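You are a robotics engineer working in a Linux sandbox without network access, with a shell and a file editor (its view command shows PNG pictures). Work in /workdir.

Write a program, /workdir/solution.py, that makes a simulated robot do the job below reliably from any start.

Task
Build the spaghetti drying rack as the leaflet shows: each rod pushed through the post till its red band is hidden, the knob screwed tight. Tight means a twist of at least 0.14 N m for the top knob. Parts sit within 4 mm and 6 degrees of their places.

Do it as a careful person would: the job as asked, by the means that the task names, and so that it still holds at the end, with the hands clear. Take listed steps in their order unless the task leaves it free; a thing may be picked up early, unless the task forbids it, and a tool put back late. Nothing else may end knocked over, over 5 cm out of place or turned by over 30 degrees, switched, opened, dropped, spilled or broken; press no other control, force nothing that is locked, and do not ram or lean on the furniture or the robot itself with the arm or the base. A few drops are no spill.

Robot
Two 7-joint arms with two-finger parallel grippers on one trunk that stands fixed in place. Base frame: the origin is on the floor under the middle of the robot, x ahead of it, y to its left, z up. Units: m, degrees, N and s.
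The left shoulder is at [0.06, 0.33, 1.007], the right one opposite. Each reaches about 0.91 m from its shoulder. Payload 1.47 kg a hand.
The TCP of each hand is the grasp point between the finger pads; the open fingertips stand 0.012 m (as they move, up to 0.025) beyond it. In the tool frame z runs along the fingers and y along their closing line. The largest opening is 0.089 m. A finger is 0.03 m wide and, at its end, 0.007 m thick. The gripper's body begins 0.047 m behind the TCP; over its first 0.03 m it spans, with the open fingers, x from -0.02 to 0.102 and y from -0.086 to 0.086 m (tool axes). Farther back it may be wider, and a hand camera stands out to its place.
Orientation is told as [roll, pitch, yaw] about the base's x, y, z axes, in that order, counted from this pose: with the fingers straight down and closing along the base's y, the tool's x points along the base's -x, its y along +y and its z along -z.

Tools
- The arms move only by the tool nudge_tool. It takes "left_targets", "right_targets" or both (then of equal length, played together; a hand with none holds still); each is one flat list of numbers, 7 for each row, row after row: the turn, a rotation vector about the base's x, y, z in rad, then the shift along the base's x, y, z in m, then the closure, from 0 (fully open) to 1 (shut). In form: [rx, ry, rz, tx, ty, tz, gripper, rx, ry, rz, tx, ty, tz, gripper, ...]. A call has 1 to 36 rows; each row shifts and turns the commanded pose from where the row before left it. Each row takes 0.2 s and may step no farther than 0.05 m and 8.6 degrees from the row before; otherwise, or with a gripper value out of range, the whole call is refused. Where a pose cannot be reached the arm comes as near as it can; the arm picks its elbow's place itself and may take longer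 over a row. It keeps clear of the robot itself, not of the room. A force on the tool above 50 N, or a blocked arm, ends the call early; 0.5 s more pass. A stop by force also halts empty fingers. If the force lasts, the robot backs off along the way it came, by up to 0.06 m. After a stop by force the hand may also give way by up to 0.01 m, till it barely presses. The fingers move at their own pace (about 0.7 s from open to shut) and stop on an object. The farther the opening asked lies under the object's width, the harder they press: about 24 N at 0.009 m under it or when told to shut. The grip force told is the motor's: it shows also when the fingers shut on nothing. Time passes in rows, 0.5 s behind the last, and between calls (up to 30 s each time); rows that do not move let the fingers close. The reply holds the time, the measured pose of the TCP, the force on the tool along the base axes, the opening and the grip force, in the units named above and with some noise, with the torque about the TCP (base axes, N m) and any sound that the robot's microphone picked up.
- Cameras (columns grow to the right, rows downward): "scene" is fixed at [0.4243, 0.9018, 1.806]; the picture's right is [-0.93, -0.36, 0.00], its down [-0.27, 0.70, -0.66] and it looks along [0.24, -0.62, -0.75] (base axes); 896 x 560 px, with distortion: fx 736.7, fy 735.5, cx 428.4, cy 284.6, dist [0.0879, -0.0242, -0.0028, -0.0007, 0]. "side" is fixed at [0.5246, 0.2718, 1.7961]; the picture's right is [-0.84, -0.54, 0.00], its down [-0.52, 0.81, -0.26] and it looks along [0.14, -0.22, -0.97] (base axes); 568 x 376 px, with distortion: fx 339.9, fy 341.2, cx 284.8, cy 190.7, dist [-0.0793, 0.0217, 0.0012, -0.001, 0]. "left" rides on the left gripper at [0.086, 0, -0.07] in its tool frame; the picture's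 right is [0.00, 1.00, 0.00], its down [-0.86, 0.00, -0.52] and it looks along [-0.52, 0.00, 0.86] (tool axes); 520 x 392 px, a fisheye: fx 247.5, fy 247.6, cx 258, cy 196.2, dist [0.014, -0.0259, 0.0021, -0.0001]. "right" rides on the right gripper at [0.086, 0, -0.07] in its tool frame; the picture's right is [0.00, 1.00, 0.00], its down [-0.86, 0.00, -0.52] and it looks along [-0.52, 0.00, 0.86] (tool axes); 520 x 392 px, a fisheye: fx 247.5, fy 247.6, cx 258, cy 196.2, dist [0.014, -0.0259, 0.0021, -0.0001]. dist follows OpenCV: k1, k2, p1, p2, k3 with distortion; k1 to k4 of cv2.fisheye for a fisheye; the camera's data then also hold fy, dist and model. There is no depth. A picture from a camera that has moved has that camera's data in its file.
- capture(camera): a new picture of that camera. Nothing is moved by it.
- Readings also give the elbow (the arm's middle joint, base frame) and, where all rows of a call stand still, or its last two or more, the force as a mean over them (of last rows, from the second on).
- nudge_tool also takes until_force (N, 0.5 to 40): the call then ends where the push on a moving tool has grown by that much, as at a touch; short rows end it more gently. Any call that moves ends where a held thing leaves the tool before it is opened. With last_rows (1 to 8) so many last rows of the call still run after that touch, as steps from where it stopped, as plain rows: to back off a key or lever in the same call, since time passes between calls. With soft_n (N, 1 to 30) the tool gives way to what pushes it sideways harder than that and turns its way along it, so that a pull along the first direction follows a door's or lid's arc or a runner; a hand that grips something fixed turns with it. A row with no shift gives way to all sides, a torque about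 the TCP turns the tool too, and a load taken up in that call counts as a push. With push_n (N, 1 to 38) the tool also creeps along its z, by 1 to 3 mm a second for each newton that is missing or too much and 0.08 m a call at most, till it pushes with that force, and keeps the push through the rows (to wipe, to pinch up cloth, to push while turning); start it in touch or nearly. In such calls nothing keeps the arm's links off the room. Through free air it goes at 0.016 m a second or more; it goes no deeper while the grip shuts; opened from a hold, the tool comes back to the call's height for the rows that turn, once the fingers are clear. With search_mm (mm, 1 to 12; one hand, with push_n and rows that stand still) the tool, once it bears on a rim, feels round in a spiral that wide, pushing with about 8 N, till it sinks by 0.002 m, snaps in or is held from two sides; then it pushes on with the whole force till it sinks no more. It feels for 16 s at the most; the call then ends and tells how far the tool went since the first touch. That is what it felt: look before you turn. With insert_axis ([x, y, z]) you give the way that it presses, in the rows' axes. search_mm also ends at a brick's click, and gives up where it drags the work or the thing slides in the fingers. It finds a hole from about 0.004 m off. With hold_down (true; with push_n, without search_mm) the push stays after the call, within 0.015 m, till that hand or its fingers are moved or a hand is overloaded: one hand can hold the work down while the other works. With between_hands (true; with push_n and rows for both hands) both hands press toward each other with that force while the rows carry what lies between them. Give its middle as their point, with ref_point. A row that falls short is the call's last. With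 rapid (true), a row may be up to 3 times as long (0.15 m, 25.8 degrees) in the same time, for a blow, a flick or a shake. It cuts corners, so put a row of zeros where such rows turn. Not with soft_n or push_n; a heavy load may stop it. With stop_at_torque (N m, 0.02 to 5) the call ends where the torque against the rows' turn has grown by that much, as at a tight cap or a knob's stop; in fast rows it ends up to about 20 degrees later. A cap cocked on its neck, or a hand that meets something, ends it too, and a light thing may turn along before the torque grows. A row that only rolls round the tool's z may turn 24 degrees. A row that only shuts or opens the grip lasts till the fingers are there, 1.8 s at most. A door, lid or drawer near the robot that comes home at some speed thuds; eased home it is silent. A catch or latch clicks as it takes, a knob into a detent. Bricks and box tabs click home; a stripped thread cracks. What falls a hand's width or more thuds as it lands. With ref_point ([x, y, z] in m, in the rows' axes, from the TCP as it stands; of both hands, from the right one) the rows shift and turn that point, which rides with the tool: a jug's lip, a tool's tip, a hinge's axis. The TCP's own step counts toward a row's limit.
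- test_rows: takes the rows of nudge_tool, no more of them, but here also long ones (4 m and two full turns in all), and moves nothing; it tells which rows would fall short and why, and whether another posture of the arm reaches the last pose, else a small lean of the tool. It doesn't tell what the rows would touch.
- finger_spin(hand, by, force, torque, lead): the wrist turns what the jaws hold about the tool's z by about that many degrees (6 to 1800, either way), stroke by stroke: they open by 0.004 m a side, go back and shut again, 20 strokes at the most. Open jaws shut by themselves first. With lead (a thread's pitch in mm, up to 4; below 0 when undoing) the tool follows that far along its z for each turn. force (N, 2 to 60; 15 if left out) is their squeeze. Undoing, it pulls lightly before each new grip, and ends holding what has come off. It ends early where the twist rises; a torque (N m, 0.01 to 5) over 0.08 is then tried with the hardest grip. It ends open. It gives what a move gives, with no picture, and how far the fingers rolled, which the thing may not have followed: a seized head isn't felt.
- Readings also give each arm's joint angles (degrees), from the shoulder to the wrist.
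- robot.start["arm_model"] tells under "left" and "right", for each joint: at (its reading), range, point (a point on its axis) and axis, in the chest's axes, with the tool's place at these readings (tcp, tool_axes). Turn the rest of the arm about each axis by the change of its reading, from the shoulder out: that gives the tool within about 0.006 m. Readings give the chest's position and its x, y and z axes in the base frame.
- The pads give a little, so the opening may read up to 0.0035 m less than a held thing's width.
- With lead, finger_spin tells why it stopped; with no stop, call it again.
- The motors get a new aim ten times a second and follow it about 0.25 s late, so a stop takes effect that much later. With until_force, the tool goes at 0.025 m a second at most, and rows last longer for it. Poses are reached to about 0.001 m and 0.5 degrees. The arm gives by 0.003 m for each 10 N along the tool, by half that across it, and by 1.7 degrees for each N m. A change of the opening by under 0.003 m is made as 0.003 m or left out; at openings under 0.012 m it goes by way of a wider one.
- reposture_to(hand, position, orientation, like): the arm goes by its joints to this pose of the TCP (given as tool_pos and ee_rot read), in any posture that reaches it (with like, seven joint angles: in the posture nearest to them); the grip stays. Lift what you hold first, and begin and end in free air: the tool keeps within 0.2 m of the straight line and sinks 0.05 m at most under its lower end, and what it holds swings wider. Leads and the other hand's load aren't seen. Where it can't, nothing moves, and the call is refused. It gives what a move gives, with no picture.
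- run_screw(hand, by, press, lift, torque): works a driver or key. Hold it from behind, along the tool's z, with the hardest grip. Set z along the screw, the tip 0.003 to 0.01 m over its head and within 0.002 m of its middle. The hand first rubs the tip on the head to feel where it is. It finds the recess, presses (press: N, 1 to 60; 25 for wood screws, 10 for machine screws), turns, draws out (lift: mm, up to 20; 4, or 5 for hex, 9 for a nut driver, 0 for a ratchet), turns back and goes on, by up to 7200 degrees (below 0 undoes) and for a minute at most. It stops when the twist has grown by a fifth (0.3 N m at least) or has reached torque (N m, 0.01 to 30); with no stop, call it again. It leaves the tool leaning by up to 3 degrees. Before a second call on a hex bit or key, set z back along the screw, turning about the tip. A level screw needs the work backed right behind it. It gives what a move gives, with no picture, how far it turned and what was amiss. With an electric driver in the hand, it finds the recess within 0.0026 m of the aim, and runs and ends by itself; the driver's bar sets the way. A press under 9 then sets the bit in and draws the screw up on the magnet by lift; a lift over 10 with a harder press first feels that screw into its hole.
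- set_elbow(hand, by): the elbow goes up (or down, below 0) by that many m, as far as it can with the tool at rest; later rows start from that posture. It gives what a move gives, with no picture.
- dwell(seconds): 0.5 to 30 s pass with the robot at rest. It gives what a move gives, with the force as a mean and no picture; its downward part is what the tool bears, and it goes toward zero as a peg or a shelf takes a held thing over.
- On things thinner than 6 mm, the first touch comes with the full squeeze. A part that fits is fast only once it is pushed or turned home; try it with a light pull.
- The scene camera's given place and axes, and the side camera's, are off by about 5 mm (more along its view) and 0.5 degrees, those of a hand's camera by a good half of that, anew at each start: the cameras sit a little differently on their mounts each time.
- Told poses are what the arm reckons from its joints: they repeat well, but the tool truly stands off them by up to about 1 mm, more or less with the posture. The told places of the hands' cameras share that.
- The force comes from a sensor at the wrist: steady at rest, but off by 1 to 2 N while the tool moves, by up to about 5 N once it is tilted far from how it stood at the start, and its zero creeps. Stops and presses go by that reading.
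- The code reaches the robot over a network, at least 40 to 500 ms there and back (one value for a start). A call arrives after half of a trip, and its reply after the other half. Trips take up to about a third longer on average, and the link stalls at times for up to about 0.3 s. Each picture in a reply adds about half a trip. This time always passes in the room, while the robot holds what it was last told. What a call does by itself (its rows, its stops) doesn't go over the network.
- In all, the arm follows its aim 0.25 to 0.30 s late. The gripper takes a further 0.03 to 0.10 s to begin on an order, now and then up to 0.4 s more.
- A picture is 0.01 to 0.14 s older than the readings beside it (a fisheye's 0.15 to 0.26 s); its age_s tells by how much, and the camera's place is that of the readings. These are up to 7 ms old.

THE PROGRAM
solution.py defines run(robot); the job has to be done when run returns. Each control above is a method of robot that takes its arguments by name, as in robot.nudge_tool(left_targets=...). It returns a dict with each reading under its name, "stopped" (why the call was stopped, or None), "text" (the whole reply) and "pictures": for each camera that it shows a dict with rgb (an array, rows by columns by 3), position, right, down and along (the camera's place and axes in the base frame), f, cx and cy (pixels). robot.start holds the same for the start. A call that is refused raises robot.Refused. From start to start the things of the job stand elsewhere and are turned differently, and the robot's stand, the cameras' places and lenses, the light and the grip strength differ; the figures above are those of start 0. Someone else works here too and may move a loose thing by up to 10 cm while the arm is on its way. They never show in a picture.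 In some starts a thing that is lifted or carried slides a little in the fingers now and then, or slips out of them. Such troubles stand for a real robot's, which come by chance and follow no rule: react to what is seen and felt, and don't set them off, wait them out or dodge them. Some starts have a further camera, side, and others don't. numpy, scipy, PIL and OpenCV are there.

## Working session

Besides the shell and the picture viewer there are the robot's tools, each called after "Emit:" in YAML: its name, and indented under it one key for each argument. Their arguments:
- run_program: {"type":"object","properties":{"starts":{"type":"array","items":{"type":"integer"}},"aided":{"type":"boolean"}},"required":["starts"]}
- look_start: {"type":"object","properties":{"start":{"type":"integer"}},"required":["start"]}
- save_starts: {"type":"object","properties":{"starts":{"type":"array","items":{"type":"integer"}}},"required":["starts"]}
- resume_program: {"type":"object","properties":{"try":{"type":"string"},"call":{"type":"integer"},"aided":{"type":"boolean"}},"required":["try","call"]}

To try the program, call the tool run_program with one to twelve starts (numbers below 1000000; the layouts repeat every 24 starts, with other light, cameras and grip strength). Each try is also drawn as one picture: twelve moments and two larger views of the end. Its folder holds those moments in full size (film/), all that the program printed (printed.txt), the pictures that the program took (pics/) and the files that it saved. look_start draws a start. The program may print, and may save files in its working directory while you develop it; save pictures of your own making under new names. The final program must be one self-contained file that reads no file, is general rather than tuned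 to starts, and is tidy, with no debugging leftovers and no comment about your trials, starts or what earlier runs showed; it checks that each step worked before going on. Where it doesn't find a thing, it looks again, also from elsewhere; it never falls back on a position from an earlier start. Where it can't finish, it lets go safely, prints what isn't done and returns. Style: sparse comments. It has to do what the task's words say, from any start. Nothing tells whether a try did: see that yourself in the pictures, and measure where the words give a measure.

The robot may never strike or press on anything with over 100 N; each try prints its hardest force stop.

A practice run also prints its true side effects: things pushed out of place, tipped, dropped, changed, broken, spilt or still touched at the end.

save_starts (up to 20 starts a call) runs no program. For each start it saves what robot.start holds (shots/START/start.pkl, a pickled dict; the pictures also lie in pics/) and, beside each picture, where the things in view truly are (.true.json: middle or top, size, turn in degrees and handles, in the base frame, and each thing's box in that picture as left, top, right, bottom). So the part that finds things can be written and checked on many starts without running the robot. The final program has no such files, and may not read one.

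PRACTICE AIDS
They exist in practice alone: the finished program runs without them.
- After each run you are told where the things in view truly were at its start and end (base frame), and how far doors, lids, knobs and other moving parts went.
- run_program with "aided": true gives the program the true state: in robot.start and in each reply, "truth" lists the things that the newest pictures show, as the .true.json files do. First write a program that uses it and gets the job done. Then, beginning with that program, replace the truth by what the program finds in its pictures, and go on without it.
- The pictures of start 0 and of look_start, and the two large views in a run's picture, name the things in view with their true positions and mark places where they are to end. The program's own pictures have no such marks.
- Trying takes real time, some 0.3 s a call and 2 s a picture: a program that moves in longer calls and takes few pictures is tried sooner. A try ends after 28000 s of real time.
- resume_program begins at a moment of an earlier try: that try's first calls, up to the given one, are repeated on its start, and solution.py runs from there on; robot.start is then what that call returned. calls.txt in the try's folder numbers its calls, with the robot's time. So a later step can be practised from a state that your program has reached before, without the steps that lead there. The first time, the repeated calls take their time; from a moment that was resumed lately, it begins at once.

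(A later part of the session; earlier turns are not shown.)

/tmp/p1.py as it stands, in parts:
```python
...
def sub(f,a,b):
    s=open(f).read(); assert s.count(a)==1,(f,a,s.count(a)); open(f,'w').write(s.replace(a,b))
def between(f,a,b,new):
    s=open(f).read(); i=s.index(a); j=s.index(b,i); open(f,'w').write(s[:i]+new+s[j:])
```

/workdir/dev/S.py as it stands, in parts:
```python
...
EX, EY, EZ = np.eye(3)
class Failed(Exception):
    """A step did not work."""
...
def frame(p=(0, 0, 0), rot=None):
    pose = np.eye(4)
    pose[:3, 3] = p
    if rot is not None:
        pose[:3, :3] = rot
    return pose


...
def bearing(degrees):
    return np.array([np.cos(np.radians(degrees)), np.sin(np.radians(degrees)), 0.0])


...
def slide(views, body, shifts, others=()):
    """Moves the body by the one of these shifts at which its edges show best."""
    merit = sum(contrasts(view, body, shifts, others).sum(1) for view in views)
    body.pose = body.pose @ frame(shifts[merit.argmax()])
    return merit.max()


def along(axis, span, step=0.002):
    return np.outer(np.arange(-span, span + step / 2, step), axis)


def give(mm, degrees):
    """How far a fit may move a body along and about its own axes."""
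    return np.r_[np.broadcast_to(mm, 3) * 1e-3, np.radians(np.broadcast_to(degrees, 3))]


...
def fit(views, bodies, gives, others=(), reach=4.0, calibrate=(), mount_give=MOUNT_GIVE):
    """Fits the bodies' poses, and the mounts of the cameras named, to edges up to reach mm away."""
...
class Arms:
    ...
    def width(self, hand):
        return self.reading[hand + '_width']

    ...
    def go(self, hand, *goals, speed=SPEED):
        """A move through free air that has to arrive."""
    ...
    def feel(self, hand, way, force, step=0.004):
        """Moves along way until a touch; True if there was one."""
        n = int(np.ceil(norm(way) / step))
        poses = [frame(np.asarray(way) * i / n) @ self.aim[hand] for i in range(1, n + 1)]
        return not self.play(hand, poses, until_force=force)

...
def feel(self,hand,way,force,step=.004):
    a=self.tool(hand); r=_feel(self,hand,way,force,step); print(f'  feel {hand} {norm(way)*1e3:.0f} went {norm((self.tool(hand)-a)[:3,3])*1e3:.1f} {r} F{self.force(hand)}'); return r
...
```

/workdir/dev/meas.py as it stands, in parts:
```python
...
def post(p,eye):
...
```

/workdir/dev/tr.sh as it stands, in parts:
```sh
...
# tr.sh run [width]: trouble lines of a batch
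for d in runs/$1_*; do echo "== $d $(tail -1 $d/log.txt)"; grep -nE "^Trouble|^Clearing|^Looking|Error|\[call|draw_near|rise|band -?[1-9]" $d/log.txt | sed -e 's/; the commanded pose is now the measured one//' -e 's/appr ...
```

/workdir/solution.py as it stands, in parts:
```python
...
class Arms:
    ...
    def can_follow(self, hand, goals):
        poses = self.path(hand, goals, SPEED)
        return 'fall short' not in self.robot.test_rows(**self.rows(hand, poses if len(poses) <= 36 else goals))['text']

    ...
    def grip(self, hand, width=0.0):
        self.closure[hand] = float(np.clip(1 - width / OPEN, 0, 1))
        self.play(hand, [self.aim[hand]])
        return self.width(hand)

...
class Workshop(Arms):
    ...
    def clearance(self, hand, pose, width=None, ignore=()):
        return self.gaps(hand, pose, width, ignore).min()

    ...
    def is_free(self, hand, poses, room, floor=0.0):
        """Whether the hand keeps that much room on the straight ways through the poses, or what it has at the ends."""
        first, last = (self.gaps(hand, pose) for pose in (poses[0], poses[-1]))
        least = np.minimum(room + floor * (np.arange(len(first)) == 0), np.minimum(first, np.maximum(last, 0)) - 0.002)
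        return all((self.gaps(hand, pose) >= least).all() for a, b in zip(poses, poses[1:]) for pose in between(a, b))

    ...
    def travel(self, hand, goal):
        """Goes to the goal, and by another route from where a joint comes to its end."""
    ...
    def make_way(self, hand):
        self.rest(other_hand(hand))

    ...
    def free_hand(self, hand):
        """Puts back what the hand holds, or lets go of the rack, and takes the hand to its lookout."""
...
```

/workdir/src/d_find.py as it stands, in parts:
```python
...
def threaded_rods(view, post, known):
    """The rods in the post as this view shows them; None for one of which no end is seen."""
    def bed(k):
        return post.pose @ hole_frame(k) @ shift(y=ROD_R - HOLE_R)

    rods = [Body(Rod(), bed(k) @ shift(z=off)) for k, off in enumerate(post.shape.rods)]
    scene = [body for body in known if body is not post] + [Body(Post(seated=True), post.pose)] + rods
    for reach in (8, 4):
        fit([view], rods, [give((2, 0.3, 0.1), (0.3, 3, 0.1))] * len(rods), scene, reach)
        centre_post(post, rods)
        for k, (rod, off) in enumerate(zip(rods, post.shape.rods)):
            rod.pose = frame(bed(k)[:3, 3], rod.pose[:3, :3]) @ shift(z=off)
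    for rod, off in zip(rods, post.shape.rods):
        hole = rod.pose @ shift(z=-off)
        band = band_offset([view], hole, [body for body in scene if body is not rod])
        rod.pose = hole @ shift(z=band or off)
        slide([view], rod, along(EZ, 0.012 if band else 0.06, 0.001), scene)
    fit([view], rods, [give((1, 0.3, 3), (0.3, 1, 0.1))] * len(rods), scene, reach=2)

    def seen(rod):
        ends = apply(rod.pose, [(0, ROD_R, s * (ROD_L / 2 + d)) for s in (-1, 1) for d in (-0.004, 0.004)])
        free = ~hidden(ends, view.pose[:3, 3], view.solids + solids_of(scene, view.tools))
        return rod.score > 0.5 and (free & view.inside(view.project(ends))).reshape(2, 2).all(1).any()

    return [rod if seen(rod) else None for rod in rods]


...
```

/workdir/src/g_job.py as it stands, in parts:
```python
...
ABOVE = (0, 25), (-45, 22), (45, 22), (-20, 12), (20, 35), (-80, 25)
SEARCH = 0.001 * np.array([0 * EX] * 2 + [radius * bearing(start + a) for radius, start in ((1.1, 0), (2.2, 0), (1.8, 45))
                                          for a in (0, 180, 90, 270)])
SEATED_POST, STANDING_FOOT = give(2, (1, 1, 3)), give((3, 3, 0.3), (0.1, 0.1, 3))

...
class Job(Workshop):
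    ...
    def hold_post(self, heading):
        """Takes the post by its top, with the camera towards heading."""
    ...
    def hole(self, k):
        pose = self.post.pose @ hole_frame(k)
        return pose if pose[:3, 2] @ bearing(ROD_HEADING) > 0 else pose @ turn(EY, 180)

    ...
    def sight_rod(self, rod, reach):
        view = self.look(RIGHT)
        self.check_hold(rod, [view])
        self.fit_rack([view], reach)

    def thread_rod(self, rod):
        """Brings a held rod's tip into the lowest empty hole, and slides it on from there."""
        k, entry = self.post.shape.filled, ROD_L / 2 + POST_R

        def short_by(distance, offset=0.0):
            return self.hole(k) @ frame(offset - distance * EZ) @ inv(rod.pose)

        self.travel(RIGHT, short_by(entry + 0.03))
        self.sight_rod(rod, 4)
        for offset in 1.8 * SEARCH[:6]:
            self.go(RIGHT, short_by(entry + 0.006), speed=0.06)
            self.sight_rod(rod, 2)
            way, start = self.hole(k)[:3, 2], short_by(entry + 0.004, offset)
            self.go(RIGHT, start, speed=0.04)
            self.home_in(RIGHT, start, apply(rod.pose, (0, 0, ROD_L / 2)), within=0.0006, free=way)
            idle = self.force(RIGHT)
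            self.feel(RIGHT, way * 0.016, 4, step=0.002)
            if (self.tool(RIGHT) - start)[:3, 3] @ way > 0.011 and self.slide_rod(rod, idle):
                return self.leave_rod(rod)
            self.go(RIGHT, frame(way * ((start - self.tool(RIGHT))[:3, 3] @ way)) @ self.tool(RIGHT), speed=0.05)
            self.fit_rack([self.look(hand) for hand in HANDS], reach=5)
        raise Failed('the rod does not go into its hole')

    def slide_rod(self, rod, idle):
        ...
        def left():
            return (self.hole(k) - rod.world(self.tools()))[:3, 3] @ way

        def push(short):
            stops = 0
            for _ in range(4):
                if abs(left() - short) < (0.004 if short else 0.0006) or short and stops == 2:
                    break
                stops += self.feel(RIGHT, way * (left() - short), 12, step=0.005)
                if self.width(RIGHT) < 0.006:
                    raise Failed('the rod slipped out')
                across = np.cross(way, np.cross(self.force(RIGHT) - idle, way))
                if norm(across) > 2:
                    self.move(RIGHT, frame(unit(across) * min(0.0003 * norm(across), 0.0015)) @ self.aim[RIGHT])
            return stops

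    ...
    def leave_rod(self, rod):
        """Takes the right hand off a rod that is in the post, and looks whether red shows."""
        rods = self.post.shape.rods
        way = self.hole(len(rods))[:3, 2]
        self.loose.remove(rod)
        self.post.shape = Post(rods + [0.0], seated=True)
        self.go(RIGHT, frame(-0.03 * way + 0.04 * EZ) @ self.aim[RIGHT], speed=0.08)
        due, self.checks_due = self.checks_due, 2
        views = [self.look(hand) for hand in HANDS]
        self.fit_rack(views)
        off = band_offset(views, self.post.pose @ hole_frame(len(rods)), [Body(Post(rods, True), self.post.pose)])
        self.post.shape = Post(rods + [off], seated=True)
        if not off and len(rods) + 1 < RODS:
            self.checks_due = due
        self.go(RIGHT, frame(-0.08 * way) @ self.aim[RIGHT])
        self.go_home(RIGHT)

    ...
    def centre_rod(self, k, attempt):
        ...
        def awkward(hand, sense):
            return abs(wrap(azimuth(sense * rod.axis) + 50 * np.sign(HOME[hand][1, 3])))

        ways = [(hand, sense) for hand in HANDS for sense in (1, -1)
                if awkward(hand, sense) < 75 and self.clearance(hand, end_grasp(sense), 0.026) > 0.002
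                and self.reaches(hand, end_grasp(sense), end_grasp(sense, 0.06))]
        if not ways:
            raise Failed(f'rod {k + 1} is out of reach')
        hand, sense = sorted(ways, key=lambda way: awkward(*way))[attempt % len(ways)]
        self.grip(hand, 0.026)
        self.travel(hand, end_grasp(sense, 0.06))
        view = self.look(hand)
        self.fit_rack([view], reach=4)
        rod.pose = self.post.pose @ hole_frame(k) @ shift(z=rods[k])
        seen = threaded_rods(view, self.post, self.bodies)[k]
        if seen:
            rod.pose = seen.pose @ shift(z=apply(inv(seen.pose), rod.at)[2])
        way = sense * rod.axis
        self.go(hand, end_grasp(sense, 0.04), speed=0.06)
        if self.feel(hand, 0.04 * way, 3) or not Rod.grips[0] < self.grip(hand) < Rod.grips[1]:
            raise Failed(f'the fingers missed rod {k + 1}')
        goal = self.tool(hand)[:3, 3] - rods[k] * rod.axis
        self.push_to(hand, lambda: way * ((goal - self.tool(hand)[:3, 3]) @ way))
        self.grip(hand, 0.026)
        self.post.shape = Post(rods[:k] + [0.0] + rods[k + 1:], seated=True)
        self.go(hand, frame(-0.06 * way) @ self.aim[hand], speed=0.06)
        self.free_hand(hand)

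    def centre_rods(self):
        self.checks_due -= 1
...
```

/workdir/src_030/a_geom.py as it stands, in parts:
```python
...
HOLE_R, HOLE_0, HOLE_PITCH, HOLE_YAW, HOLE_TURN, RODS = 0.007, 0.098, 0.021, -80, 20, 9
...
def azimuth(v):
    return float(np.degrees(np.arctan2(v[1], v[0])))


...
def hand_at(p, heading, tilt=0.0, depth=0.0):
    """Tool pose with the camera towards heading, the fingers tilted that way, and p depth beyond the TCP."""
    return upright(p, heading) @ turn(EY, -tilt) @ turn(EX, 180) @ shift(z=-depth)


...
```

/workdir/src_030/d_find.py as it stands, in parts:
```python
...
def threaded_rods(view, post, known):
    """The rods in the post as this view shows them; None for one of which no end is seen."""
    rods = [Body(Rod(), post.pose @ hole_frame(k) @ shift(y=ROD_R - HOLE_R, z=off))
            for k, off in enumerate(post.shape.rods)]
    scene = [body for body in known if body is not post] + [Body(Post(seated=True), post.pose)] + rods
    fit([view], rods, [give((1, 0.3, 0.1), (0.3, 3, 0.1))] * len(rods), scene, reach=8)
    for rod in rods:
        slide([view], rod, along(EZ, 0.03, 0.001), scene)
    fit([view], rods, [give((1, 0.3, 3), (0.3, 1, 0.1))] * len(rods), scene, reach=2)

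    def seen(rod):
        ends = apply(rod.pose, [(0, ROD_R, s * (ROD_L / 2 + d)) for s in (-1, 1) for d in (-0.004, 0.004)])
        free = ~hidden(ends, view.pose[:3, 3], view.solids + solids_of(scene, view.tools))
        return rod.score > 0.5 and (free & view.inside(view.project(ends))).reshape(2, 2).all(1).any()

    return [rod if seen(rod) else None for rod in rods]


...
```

```bash
cd /workdir; grep -h "^Trouble" runs/029_*/log.txt runs/030_*/log.txt | sed -e 's/rod [0-9]/rod N/g' | sort | uniq -c | sort -rn; grep -h "left the tool\|leaves the\|thud" runs/029_*/log.txt runs/030_*/log.txt | cut -c1-160 | head -20; tail -qn1 runs/030_*/log.txt | tr '\n' ' '
```

```text
      5 Trouble with rod N: the right hand did not arrive (stopped in row 5 (right hand): the held thing left the tool; the commanded pose is now the measured one).
      4 Trouble with the lower foot: the lower foot is not where it was.
      3 Trouble with the lower foot: the knob is not where it was.
      2 Trouble with the post: the post does not go in.
      2 Trouble with the lower foot: the left hand did not arrive (stopped in row 19 (left hand): the held thing left the tool; the commanded pose is now the measured one).
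      2 Trouble with the knob: the knob does not go on its stud.
      2 Trouble with rod N: the right hand did not arrive (out of reach).
      2 Trouble with centring the rods up to rod N: a rod stays off centre.
      1 Trouble with tightening the knob: the left hand did not arrive (out of reach).
      1 Trouble with the upper foot: the left hand did not arrive (stopped in row 7 (left hand): the held thing left the tool; the commanded pose is now the measured one).
      1 Trouble with the lower foot: the lower foot lay out of reach.
      1 Trouble with the knob: the knob is not where it was.
      1 Trouble with rod N: the right hand did not arrive (stopped in row 6 (right hand): the held thing left the tool; the commanded pose is now the measured one).
      1 Trouble with centring the rods up to rod N: the rack is not where it was.
      1 Trouble with centring the rods up to rod N: the fingers missed rod N.
  [call 224 nudge_tool t526.1] stopped in row 5 (right hand): the held thing left the tool; the commanded pose is now the measured one 
Trouble with rod 4: the right hand did not arrive (stopped in row 5 (right hand): the held thing left the tool; the commanded pose is now the measured one).
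  [call 84 nudge_tool t251.8] stopped in row 19 (left hand): the held thing left the tool; the commanded pose is now the measured one 
Trouble with the lower foot: the left hand did not arrive (stopped in row 19 (left hand): the held thing left the tool; the commanded pose is now the measured o
  [call 478 nudge_tool t1078.2] stopped in row 5 (right hand): the held thing left the tool; the commanded pose is now the measured one 
Trouble with rod 8: the right hand did not arrive (stopped in row 5 (right hand): the held thing left the tool; the commanded pose is now the measured one).
  [call 169 nudge_tool t351.0] stopped in row 5 (right hand): the held thing left the tool; the commanded pose is now the measured one 
Trouble with rod 2: the right hand did not arrive (stopped in row 5 (right hand): the held thing left the tool; the commanded pose is now the measured one).
  [call 106 nudge_tool t286.8] stopped in row 19 (left hand): the held thing left the tool; the commanded pose is now the measured one 
Trouble with the lower foot: the left hand did not arrive (stopped in row 19 (left hand): the held thing left the tool; the commanded pose is now the measured o
  [call 157 nudge_tool t395.6] stopped in row 7 (left hand): the held thing left the tool; the commanded pose is now the measured one 
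Trouble with the upper foot: the left hand did not arrive (stopped in row 7 (left hand): the held thing left the tool; the commanded pose is now the measured on
  [call 310 nudge_tool t683.5] stopped in row 5 (right hand): the held thing left the tool; the commanded pose is now the measured one 
Trouble with rod 2: the right hand did not arrive (stopped in row 5 (right hand): the held thing left the tool; the commanded pose is now the measured one).
  [call 351 nudge_tool t768.1] stopped in row 6 (right hand): the held thing left the tool; the commanded pose is now the measured one 
Trouble with rod 2: the right hand did not arrive (stopped in row 6 (right hand): the held thing left the tool; the commanded pose is now the measured one).
  [call 575 nudge_tool t1212.0] stopped in row 5 (right hand): the held thing left the tool; the commanded pose is now the measured one 
Trouble with rod 7: the right hand did not arrive (stopped in row 5 (right hand): the held thing left the tool; the commanded pose is now the measured one).
real 4967 real 3331 real 3112 real 3209 real 4194 real 3733 real 3627 real 4463 real 4153 real 2935 real 3241 real 3005 
```

```bash
cd /workdir; cat > /tmp/e.py <<'EOF'
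exec(open('/tmp/p1.py').read())
f='src/d_find.py'
between(f,"    for rod, off in zip(rods, post.shape.rods):\n        hole = rod.pose","    fit([view], rods, [give((1, 0.3, 3)","""    for rod in rods:
        slide([view], rod, along(EZ, 0.06, 0.001), scene)
""")
f='src/g_job.py'
between(f,"SEARCH = ","SEATED_POST","""RINGS = (0.0011, 0), (0.0022, 0), (0.0018, 45)
SEARCH = np.array([0 * EX] * 2 + [radius * bearing(start + a) for radius, start in RINGS for a in (0, 180, 90, 270)])
""")
sub(f,"""                if abs(left() - short) < (0.004 if short else 0.0006) or short and stops == 2:
                    break
                stops += self.feel(RIGHT, way * (left() - short), 12, step=0.005)
                if self.width(RIGHT) < 0.006:
                    raise Failed('the rod slipped out')
""","""                if abs(left() - short) < (0.004 if short else 0.0006) or short and stops == 2:
                    break
                stops += self.feel(RIGHT, way * (left() - short), 12, step=0.005)
                if self.width(RIGHT) < 0.006:
                    raise Failed('the rod slipped out')
                if 'out of reach' in self.text:
                    break
""")
sub(f,"""        self.go(RIGHT, frame(-0.03 * way + 0.04 * EZ) @ self.aim[RIGHT], speed=0.08)
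        due, self.checks_due = self.checks_due, 2
""","""        due, self.checks_due = self.checks_due, 2
        self.go(RIGHT, frame(-0.03 * way + 0.04 * EZ) @ self.aim[RIGHT], speed=0.08)
""")
EOF
python3 /tmp/e.py; sh dev/mk.sh dev/empty.py; cd dev; python3 z10.py 0 | tail -1
```

```text
658 nan 0 new [0.3023 0.8621 1.4312 2.3808] old [ 0.5    1.5   17.189 38.3  ]
```

```bash
cd /workdir; grep -n "out of reach" runs/029_*/log.txt runs/030_*/log.txt | sed -e 's/runs.//' -e 's/.log.txt//' -e 's/approached as far as the arm can//' -e 's/; the commanded pose is now the measured one//' | cut -c1-220 | head -30; for r in 029_start121 030_start135; do grep -n "STEP rod\|repose" runs/$r/log.txt | cut -c1-110 | head -30; done
```

```text
029_start120:30:  [call 89 nudge_tool t239.9]  ['left hand out of reach, : row 1 (row 1: the arm is stretched; short by 0.005 m and 1.0 degrees)'] [7, 71, 10, 26, -9, 83, -70]
029_start125:348:  [call 631 nudge_tool t1337.8]  ['left hand out of reach, : row 3 (row 3: the arm is stretched; short by 0.004 m and 0.0 degrees)'] [24, 45, 17, 25, -13, 111, -90]
029_start125:349:Trouble with tightening the knob: the left hand did not arrive (out of reach).
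029_start125:355:  [call 648 nudge_tool t1386.5]  ['left hand out of reach, : row 1 (row 1: the arm is stretched; short by 0.004 m and 1.0 degrees)'] [32, 46, -19, 22, 14, 112, 25]
029_start126:4:  [call 9 nudge_tool t27.1]  ['left hand out of reach, : row 1 (row 1: joint 6 at its end (1 is at the shoulder); short by 0.005 m and 0.0 degrees)'] [-168, -74, 105, 26, -96, -92, 112]
029_start130:10:  [call 24 nudge_tool t98.5]  ['left hand out of reach, : row 1 (row 1: the arm is stretched; short by 0.004 m and 0.0 degrees)'] [19, 73, 10, 23, -10, 85, -67]
030_start132:4:  [call 9 nudge_tool t28.3]  ['left hand out of reach, : row 1 (row 1: the arm is stretched; short by 0.005 m and 0.0 degrees)'] [-169, -72, 118, 26, -108, -89, 113]
030_start132:648:  [call 1085 nudge_tool t1842.7]  ['left hand out of reach, : row 1 (row 1: the arm is stretched; short by 0.005 m and 0.0 degrees)'] [33, 44, -22, 25, 16, 113, 23]
030_start137:278:  [call 559 nudge_tool t1259.6]  ['right hand out of reach, : row 1 (row 1: the arm is stretched; short by 0.005 m and 1.0 degrees)'] [9, 63, 33, 24, -157, -71, 111]
030_start137:279:Trouble with rod 9: the right hand did not arrive (out of reach).
030_start139:13:Trouble with the lower foot: the lower foot lay out of reach.
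030_start139:234:  [call 458 nudge_tool t875.0]  ['right hand out of reach, : row 15 (row 15: the arm is stretched; short by 0.005 m and 0.0 degrees)'] [-164, -66, 142, 26, -88, -86, 96]
030_start139:236:  [call 459 nudge_tool t876.2]  ['right hand out of reach, : row 3 (row 3: the arm is stretched; short by 0.005 m and 0.0 degrees)'] [-163, -65, 143, 28, -89, -85, 95]
030_start139:242:  [call 467 nudge_tool t890.8]  ['right hand out of reach, : row 18 (row 18: the arm is stretched; short by 0.006 m and 0.0 degrees)'] [-162, -66, 142, 27, -87, -84, 95]
030_start139:244:  [call 468 nudge_tool t891.8]  ['right hand out of reach, : row 2 (row 2: the arm is stretched; short by 0.005 m and 0.0 degrees)'] [-162, -66, 142, 28, -87, -84, 95]
030_start139:248:  [call 470 nudge_tool t893.5]  ['right hand out of reach, : row 2 (row 2: the arm is stretched; short by 0.005 m and 0.0 degrees)'] [-162, -66, 142, 28, -87, -84, 96]
030_start139:250:  [call 471 nudge_tool t894.6]  ['right hand out of reach, : row 2 (row 2: the arm is stretched; short by 0.005 m and 0.0 degrees)'] [-160, -64, 144, 31, -89, -83, 94]
030_start139:252:  [call 473 nudge_tool t896.9]  ['right hand out of reach, : row 2 (row 2: the arm is stretched; short by 0.005 m and 0.0 degrees)'] [-161, -65, 143, 29, -89, -83, 96]
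030_start139:254:  [call 475 nudge_tool t899.5]  ['right hand out of reach, : row 3 (row 3: the arm is stretched; short by 0.006 m and 0.0 degrees)'] [-162, -66, 144, 25, -89, -82, 98]
030_start139:256:  [call 478 nudge_tool t903.4]  ['right hand out of reach, : row 5 (row 5: the arm is stretched; short by 0.006 m and 0.0 degrees)'] [-163, -63, 144, 24, -89, -85, 100]
030_start139:257:Trouble with rod 8: the right hand did not arrive (out of reach).
030_start139:575:  [call 1014 nudge_tool t2063.4]  ['left hand out of reach, : row 4 (row 4: joint 1 at its end (1 is at the shoulder); short by 0.007 m and 0.0 degrees)'] [175, -53, -97, 32, -63, 117, -91]
030_start142:4:  [call 9 nudge_tool t25.9]  ['left hand out of reach, : row 1 (row 1: the arm is stretched; short by 0.004 m and 1.0 degrees)'] [-163, -73, 104, 34, -97, -90, 110]
2:  repose right True [-53, -15, 8, 114, 2, 81, 134] [39, -49, -33, 151, -41, 34, 23]
3:  repose left True [39, -14, -14, 121, -3, 72, -153] [38, -51, -37, 151, -42, 35, 18]
10:  repose left True [-27, -7, 15, 75, -163, -71, 159] [33, -41, -21, 117, -17, 60, 4]
52:  repose right True [101, -29, -52, 78, 134, -80, -152] [31, -40, -17, 117, -16, 58, 7]
53:STEP rod 1 311.1 call 155
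80:  repose right True [-166, 7, 168, 75, -175, -70, 172] [-128, 45, 153, 116, -31, 64, 18]
81:STEP rod 2 402.7 call 205
100:  repose right True [-170, 7, 172, 75, -175, -70, 171] [-128, 45, 153, 116, -31, 64, 18]
101:STEP rod 3 466.0 call 240
122:  repose right True [-170, 7, 172, 75, -174, -70, 171] [-128, 45, 153, 116, -31, 64, 18]
123:STEP rod 4 535.1 call 280
141:  repose right True [-169, 7, 171, 76, -175, -69, 172] [-128, 45, 153, 116, -31, 64, 18]
142:STEP rod 5 597.2 call 315
163:  repose right True [-167, 7, 169, 75, -175, -70, 171] [-128, 45, 153, 116, -31, 64, 18]
164:STEP rod 6 664.4 call 353
183:  repose right True [-166, 7, 169, 75, -175, -69, 172] [-127, 45, 153, 116, -32, 65, 18]
184:STEP rod 7 735.3 call 393
203:  repose right True [-86, -20, 53, 78, -137, -79, 145] [-128, 45, 153, 116, -31, 64, 18]
204:STEP rod 8 804.9 call 432
223:  repose right True [-88, -22, 53, 78, -135, -79, 143] [-128, 45, 153, 116, -32, 64, 18]
224:STEP rod 9 875.9 call 471
247:  repose right True [-88, -22, 52, 79, -134, -80, 143] [-128, 45, 153, 116, -32, 64, 18]
295:  repose right True [-46, -9, 35, 76, -160, -71, 160] [31, -40, -17, 118, -16, 58, 7]
2:  repose right True [-54, 40, 83, 94, -40, 82, -146] [-135, 51, 143, 150, -47, 37, 27]
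3:  repose left True [46, -8, -23, 122, -3, 65, -155] [38, -51, -37, 151, -42, 35, 18]
10:  repose left True [-20, -7, 10, 75, -165, -71, 160] [33, -41, -21, 117, -17, 60, 4]
43:  repose right True [-139, 42, 158, 117, -23, 60, 12] [-135, 43, 156, 117, -26, 62, 14]
44:STEP rod 1 247.4 call 114
70:  repose right True [-170, 7, 171, 75, -174, -70, 171] [-127, 45, 153, 116, -32, 65, 18]
71:STEP rod 2 330.7 call 162
92:  repose right True [-167, 7, 170, 75, -175, -70, 172] [-128, 45, 153, 116, -32, 64, 18]
93:STEP rod 3 390.5 call 198
112:  repose right True [-167, 7, 169, 75, -175, -70, 171] [-128, 45, 153, 116, -32, 64, 18]
113:STEP rod 4 458.0 call 237
133:  repose right True [-167, 7, 169, 75, -176, -70, 172] [-127, 45, 153, 116, -32, 65, 18]
134:STEP rod 5 516.0 call 271
155:  repose right True [-168, 8, 171, 76, -176, -69, 172] [-128, 45, 153, 116, -32, 64, 18]
156:STEP rod 6 584.2 call 311
175:  repose right True [-166, 7, 168, 75, -175, -70, 172] [-128, 45, 153, 116, -32, 64, 18]
176:STEP rod 7 648.2 call 347
197:  repose right True [-166, 7, 168, 75, -175, -69, 171] [-127, 45, 153, 116, -32, 64, 18]
198:STEP rod 8 716.5 call 387
217:  repose right True [-88, -22, 53, 78, -135, -79, 144] [-128, 45, 153, 116, -32, 64, 18]
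218:STEP rod 9 782.7 call 426
238:  repose right True [-83, -19, 52, 78, -139, -78, 146] [-128, 45, 153, 116, -32, 64, 18]
332:  repose right True [-48, -9, 37, 75, -159, -72, 161] [31, -40, -17, 117, -16, 58, 7]
351:  repose left True [136, 40, -159, 115, 37, 68, -35] [33, -41, -21, 117, -17, 60, 4]
```

```bash
cd /workdir; cat runs/032_*/log.txt | grep -v "call " | cut -c1-230 | head -30
```

```text
  repose left True [95, -25, -70, 117, -24, 72, -145] [37, -51, -36, 151, -41, 34, 18]
45 -0.31 3 direct [-17, 41, 21, 142, 4, -58, -16] True True False [[-18, 41, 29, 71, -137, -64, 86]] 4.1
45 -0.31 3 pitch  True True True [[-2, 2, 5, 139, 3, 1, -3], [4, -13, 7, 114, 11, 56, -23], [9, 2, 0, 99, 34, 67, -76], [5, 8, 0, 111, 66, 63, -109]] 9.4
45 -0.31 3 home  True True True [[16, -32, -11, 143, -15, 34, 14], [113, -46, -90, 116, 11, 36, -76]] 7.0
45 -0.31 3 outward  True False False [[0, -6, 21, 125, 139, -36, -110], [111, -30, -75, 96, 136, -72, -141], [147, -94, -44, 96, 92, -86, -175]] 9.5
45 -0.15 3 direct [25, 26, -4, 125, -150, 30, 165] True True True [[-62, 84, 103, 113, -49, 49, -36]] 5.9
45 -0.15 3 pitch  True True True [[30, 7, -14, 129, -43, 10, 54], [28, -13, -14, 114, 4, 55, -18], [32, 2, -24, 99, 35, 68, -76], [27, 9, -24, 111, 69, 66, -110]] 9.5
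45 -0.15 3 home  True True True [[44, -23, -15, 134, -34, 41, 49], [114, -62, -86, 116, -16, 38, -58]] 7.1
45 -0.15 3 outward  True True True [[37, -15, -4, 137, -51, 43, 86], [48, -19, -18, 122, -22, 56, 38], [113, -51, -89, 116, 3, 36, -71]] 8.8
45 -0.31 -15 direct [19, 23, -12, 131, -148, 32, 168] False True False [[-21, 42, 35, 71, -142, -62, 88]] 6.4
45 -0.31 -15 pitch  True True True [[25, 2, -25, 134, -49, 12, 61], [46, -15, -30, 114, -2, 55, -14], [52, 3, -44, 98, 37, 68, -77], [44, 11, -42, 110, 72, 69, -111]] 10.0
45 -0.31 -15 home  True True True [[38, -37, -30, 142, -36, 40, 29], [115, -66, -84, 115, -24, 40, -52]] 7.2
45 -0.31 -15 outward  True True True [[27, -28, -20, 149, -56, 32, 69], [46, -33, -33, 128, -28, 58, 24], [114, -63, -85, 116, -19, 38, -55]] 8.8
-135 -0.31 3 direct [-69, 52, 65, 134, -164, 38, 119] True True False [[-26, 46, 46, 69, -152, -60, 94]] 3.9
-135 -0.31 3 pitch  True True True [[-79, 13, 76, 134, -55, 8, 42], [-89, 35, 120, 112, -34, 62, 9], [-62, 50, 104, 99, -30, 65, -34], [-64, 72, 98, 114, -33, 42, -46]] 9.7
-135 -0.31 3 home  True True True [[-130, 42, 142, 140, -45, 45, 36], [-64, 74, 99, 114, -36, 43, -44]] 7.4
-135 -0.31 3 outward  True True True [[-121, 39, 135, 147, -73, 49, 79], [-109, 46, 133, 126, -47, 69, 38], [-62, 83, 103, 113, -47, 49, -37]] 8.8
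-135 -0.15 3 direct [-136, -28, 158, 124, -153, 26, 175] False False False [[-154, -16, 174, 125, -176, 19, 176]] 1.7
-135 -0.15 3 pitch  True True True [[-108, -38, 107, 102, -125, -35, 154], [-128, -30, 109, 71, -135, -79, 137], [-166, -49, 149, 26, -122, -96, 114], [-167, -38, 157, 77, -105, -79, 72]] 9.4
-135 -0.15 3 home  True True True [[-107, 29, 142, 132, -49, 50, 59], [-63, 79, 100, 113, -42, 46, -41]] 7.1
-135 -0.15 3 outward  True True True [[-113, 17, 149, 136, -58, 49, 91], [-105, 25, 140, 120, -34, 61, 47], [-64, 74, 98, 114, -35, 43, -45]] 8.8
-135 -0.31 -15 direct [-147, -25, 154, 130, -150, 28, 175] False False False [[-168, -12, 175, 131, -176, 20, 176]] 2.0
-135 -0.31 -15 pitch  True True False [[-114, -45, 92, 111, -111, -40, 145], [-126, -36, 96, 72, -124, -84, 132], [-166, -49, 149, 26, -122, -96, 113], [-162, -41, 149, 75, -101, -83, 71]] 10.6
-135 -0.31 -15 home  True True True [[-128, 43, 140, 140, -48, 47, 38], [-64, 76, 99, 114, -38, 44, -43]] 7.3
-135 -0.31 -15 outward  True True True [[-138, 31, 148, 148, -64, 38, 75], [-122, 38, 139, 127, -37, 62, 30], [-64, 74, 98, 114, -35, 42, -45]] 8.9
end
real 412
```

```bash
cd /workdir; cat > /tmp/e.py <<'EOF'
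exec(open('/tmp/p1.py').read())
f='src/g_job.py'
sub(f,"""        self.travel(RIGHT, short_by(entry + 0.03))
        self.sight_rod(rod, 4)
""","""        if k >= RODS - 3:
            self.raise_rod()
        self.travel(RIGHT, short_by(entry + 0.03))
        self.sight_rod(rod, 4)
""")
sub(f,"""    def thread_rod(self, rod):
""","""    def raise_rod(self):
        \"\"\"Lifts the rod with the wrist bent down, since an arm whose wrist has flipped falls short of the top holes.\"\"\"
        up = hand_at((0.52, np.clip(self.aim[RIGHT][1, 3], -0.31, -0.15), self.table + 0.33), 0, 35)
        if (self.clearance(RIGHT, up) > 0.015 and self.is_free(RIGHT, [self.aim[RIGHT], up], 0.006)
                and self.can_follow(RIGHT, [up])):
            self.go(RIGHT, up)

    def thread_rod(self, rod):
""")
sub(f,"""        hand, sense = sorted(ways, key=lambda way: awkward(*way))[attempt % len(ways)]
        self.grip(hand, 0.026)
""","""        hand, sense = sorted(ways, key=lambda way: awkward(*way))[attempt % len(ways)]
        by_right = [way for way in ways if way[0] == RIGHT]
        if by_right and abs(rods[k]) > 0.008 and not attempt and not self.knob:
            hand, sense = by_right[0]
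            self.hold_post(azimuth(self.hole(len(rods) - 1)[:3, 2]))
        self.grip(hand, 0.026)
""")
sub(f,"""        self.go(hand, frame(-0.06 * way) @ self.aim[hand], speed=0.06)
        self.free_hand(hand)
""","""        self.go(hand, frame(-0.06 * way) @ self.aim[hand], speed=0.06)
        self.free_hand(hand)
        self.make_way(hand)
""")
EOF
python3 /tmp/e.py; sh dev/mk.sh dev/empty.py; awk 'length>120{print FILENAME": "FNR}' src/*.py; python3 -m pyflakes solution.py 2>/dev/null | head; cat src/a_geom.py | head -30
```

```text
"""Builds the spaghetti drying rack in the leaflet's order: feet, post, rods from the bottom up, knob."""
import time
from itertools import islice

import cv2
import numpy as np
from numpy.linalg import inv, norm
from scipy.spatial.transform import Rotation

FOOT_L, FOOT_W, FOOT_H = 0.26, 0.046, 0.028
NOTCH_W, MORTISE_L, MORTISE_W = 0.047, 0.023, 0.015
POST_R, POST_H, STUD_H = 0.018, 0.285, 0.012
TENON_L, TENON_W, TENON_H = 0.022, 0.014, 0.0265
HOLE_R, HOLE_0, HOLE_PITCH, HOLE_YAW, HOLE_TURN, RODS = 0.007, 0.098, 0.021, -80, 20, 9
ROD_R, ROD_L, BAND_L = 0.006, 0.26, 0.03
KNOB_R, NECK_R, BORE_R, KNOB_H = 0.0168, 0.013, 0.003, 0.037
KNOB_PROFILE = [(NECK_R, 0.0), (NECK_R, 0.015), (KNOB_R, 0.0185), (KNOB_R, 0.032), (0.012, KNOB_H)]
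EX, EY, EZ = np.eye(3)


class Failed(Exception):
    """A step did not work."""


# ---------------------------------------------------------------- geometry

def unit(v):
    v = np.asarray(v, float)
    return v / np.maximum(norm(v, axis=-1, keepdims=True), 1e-12)
```

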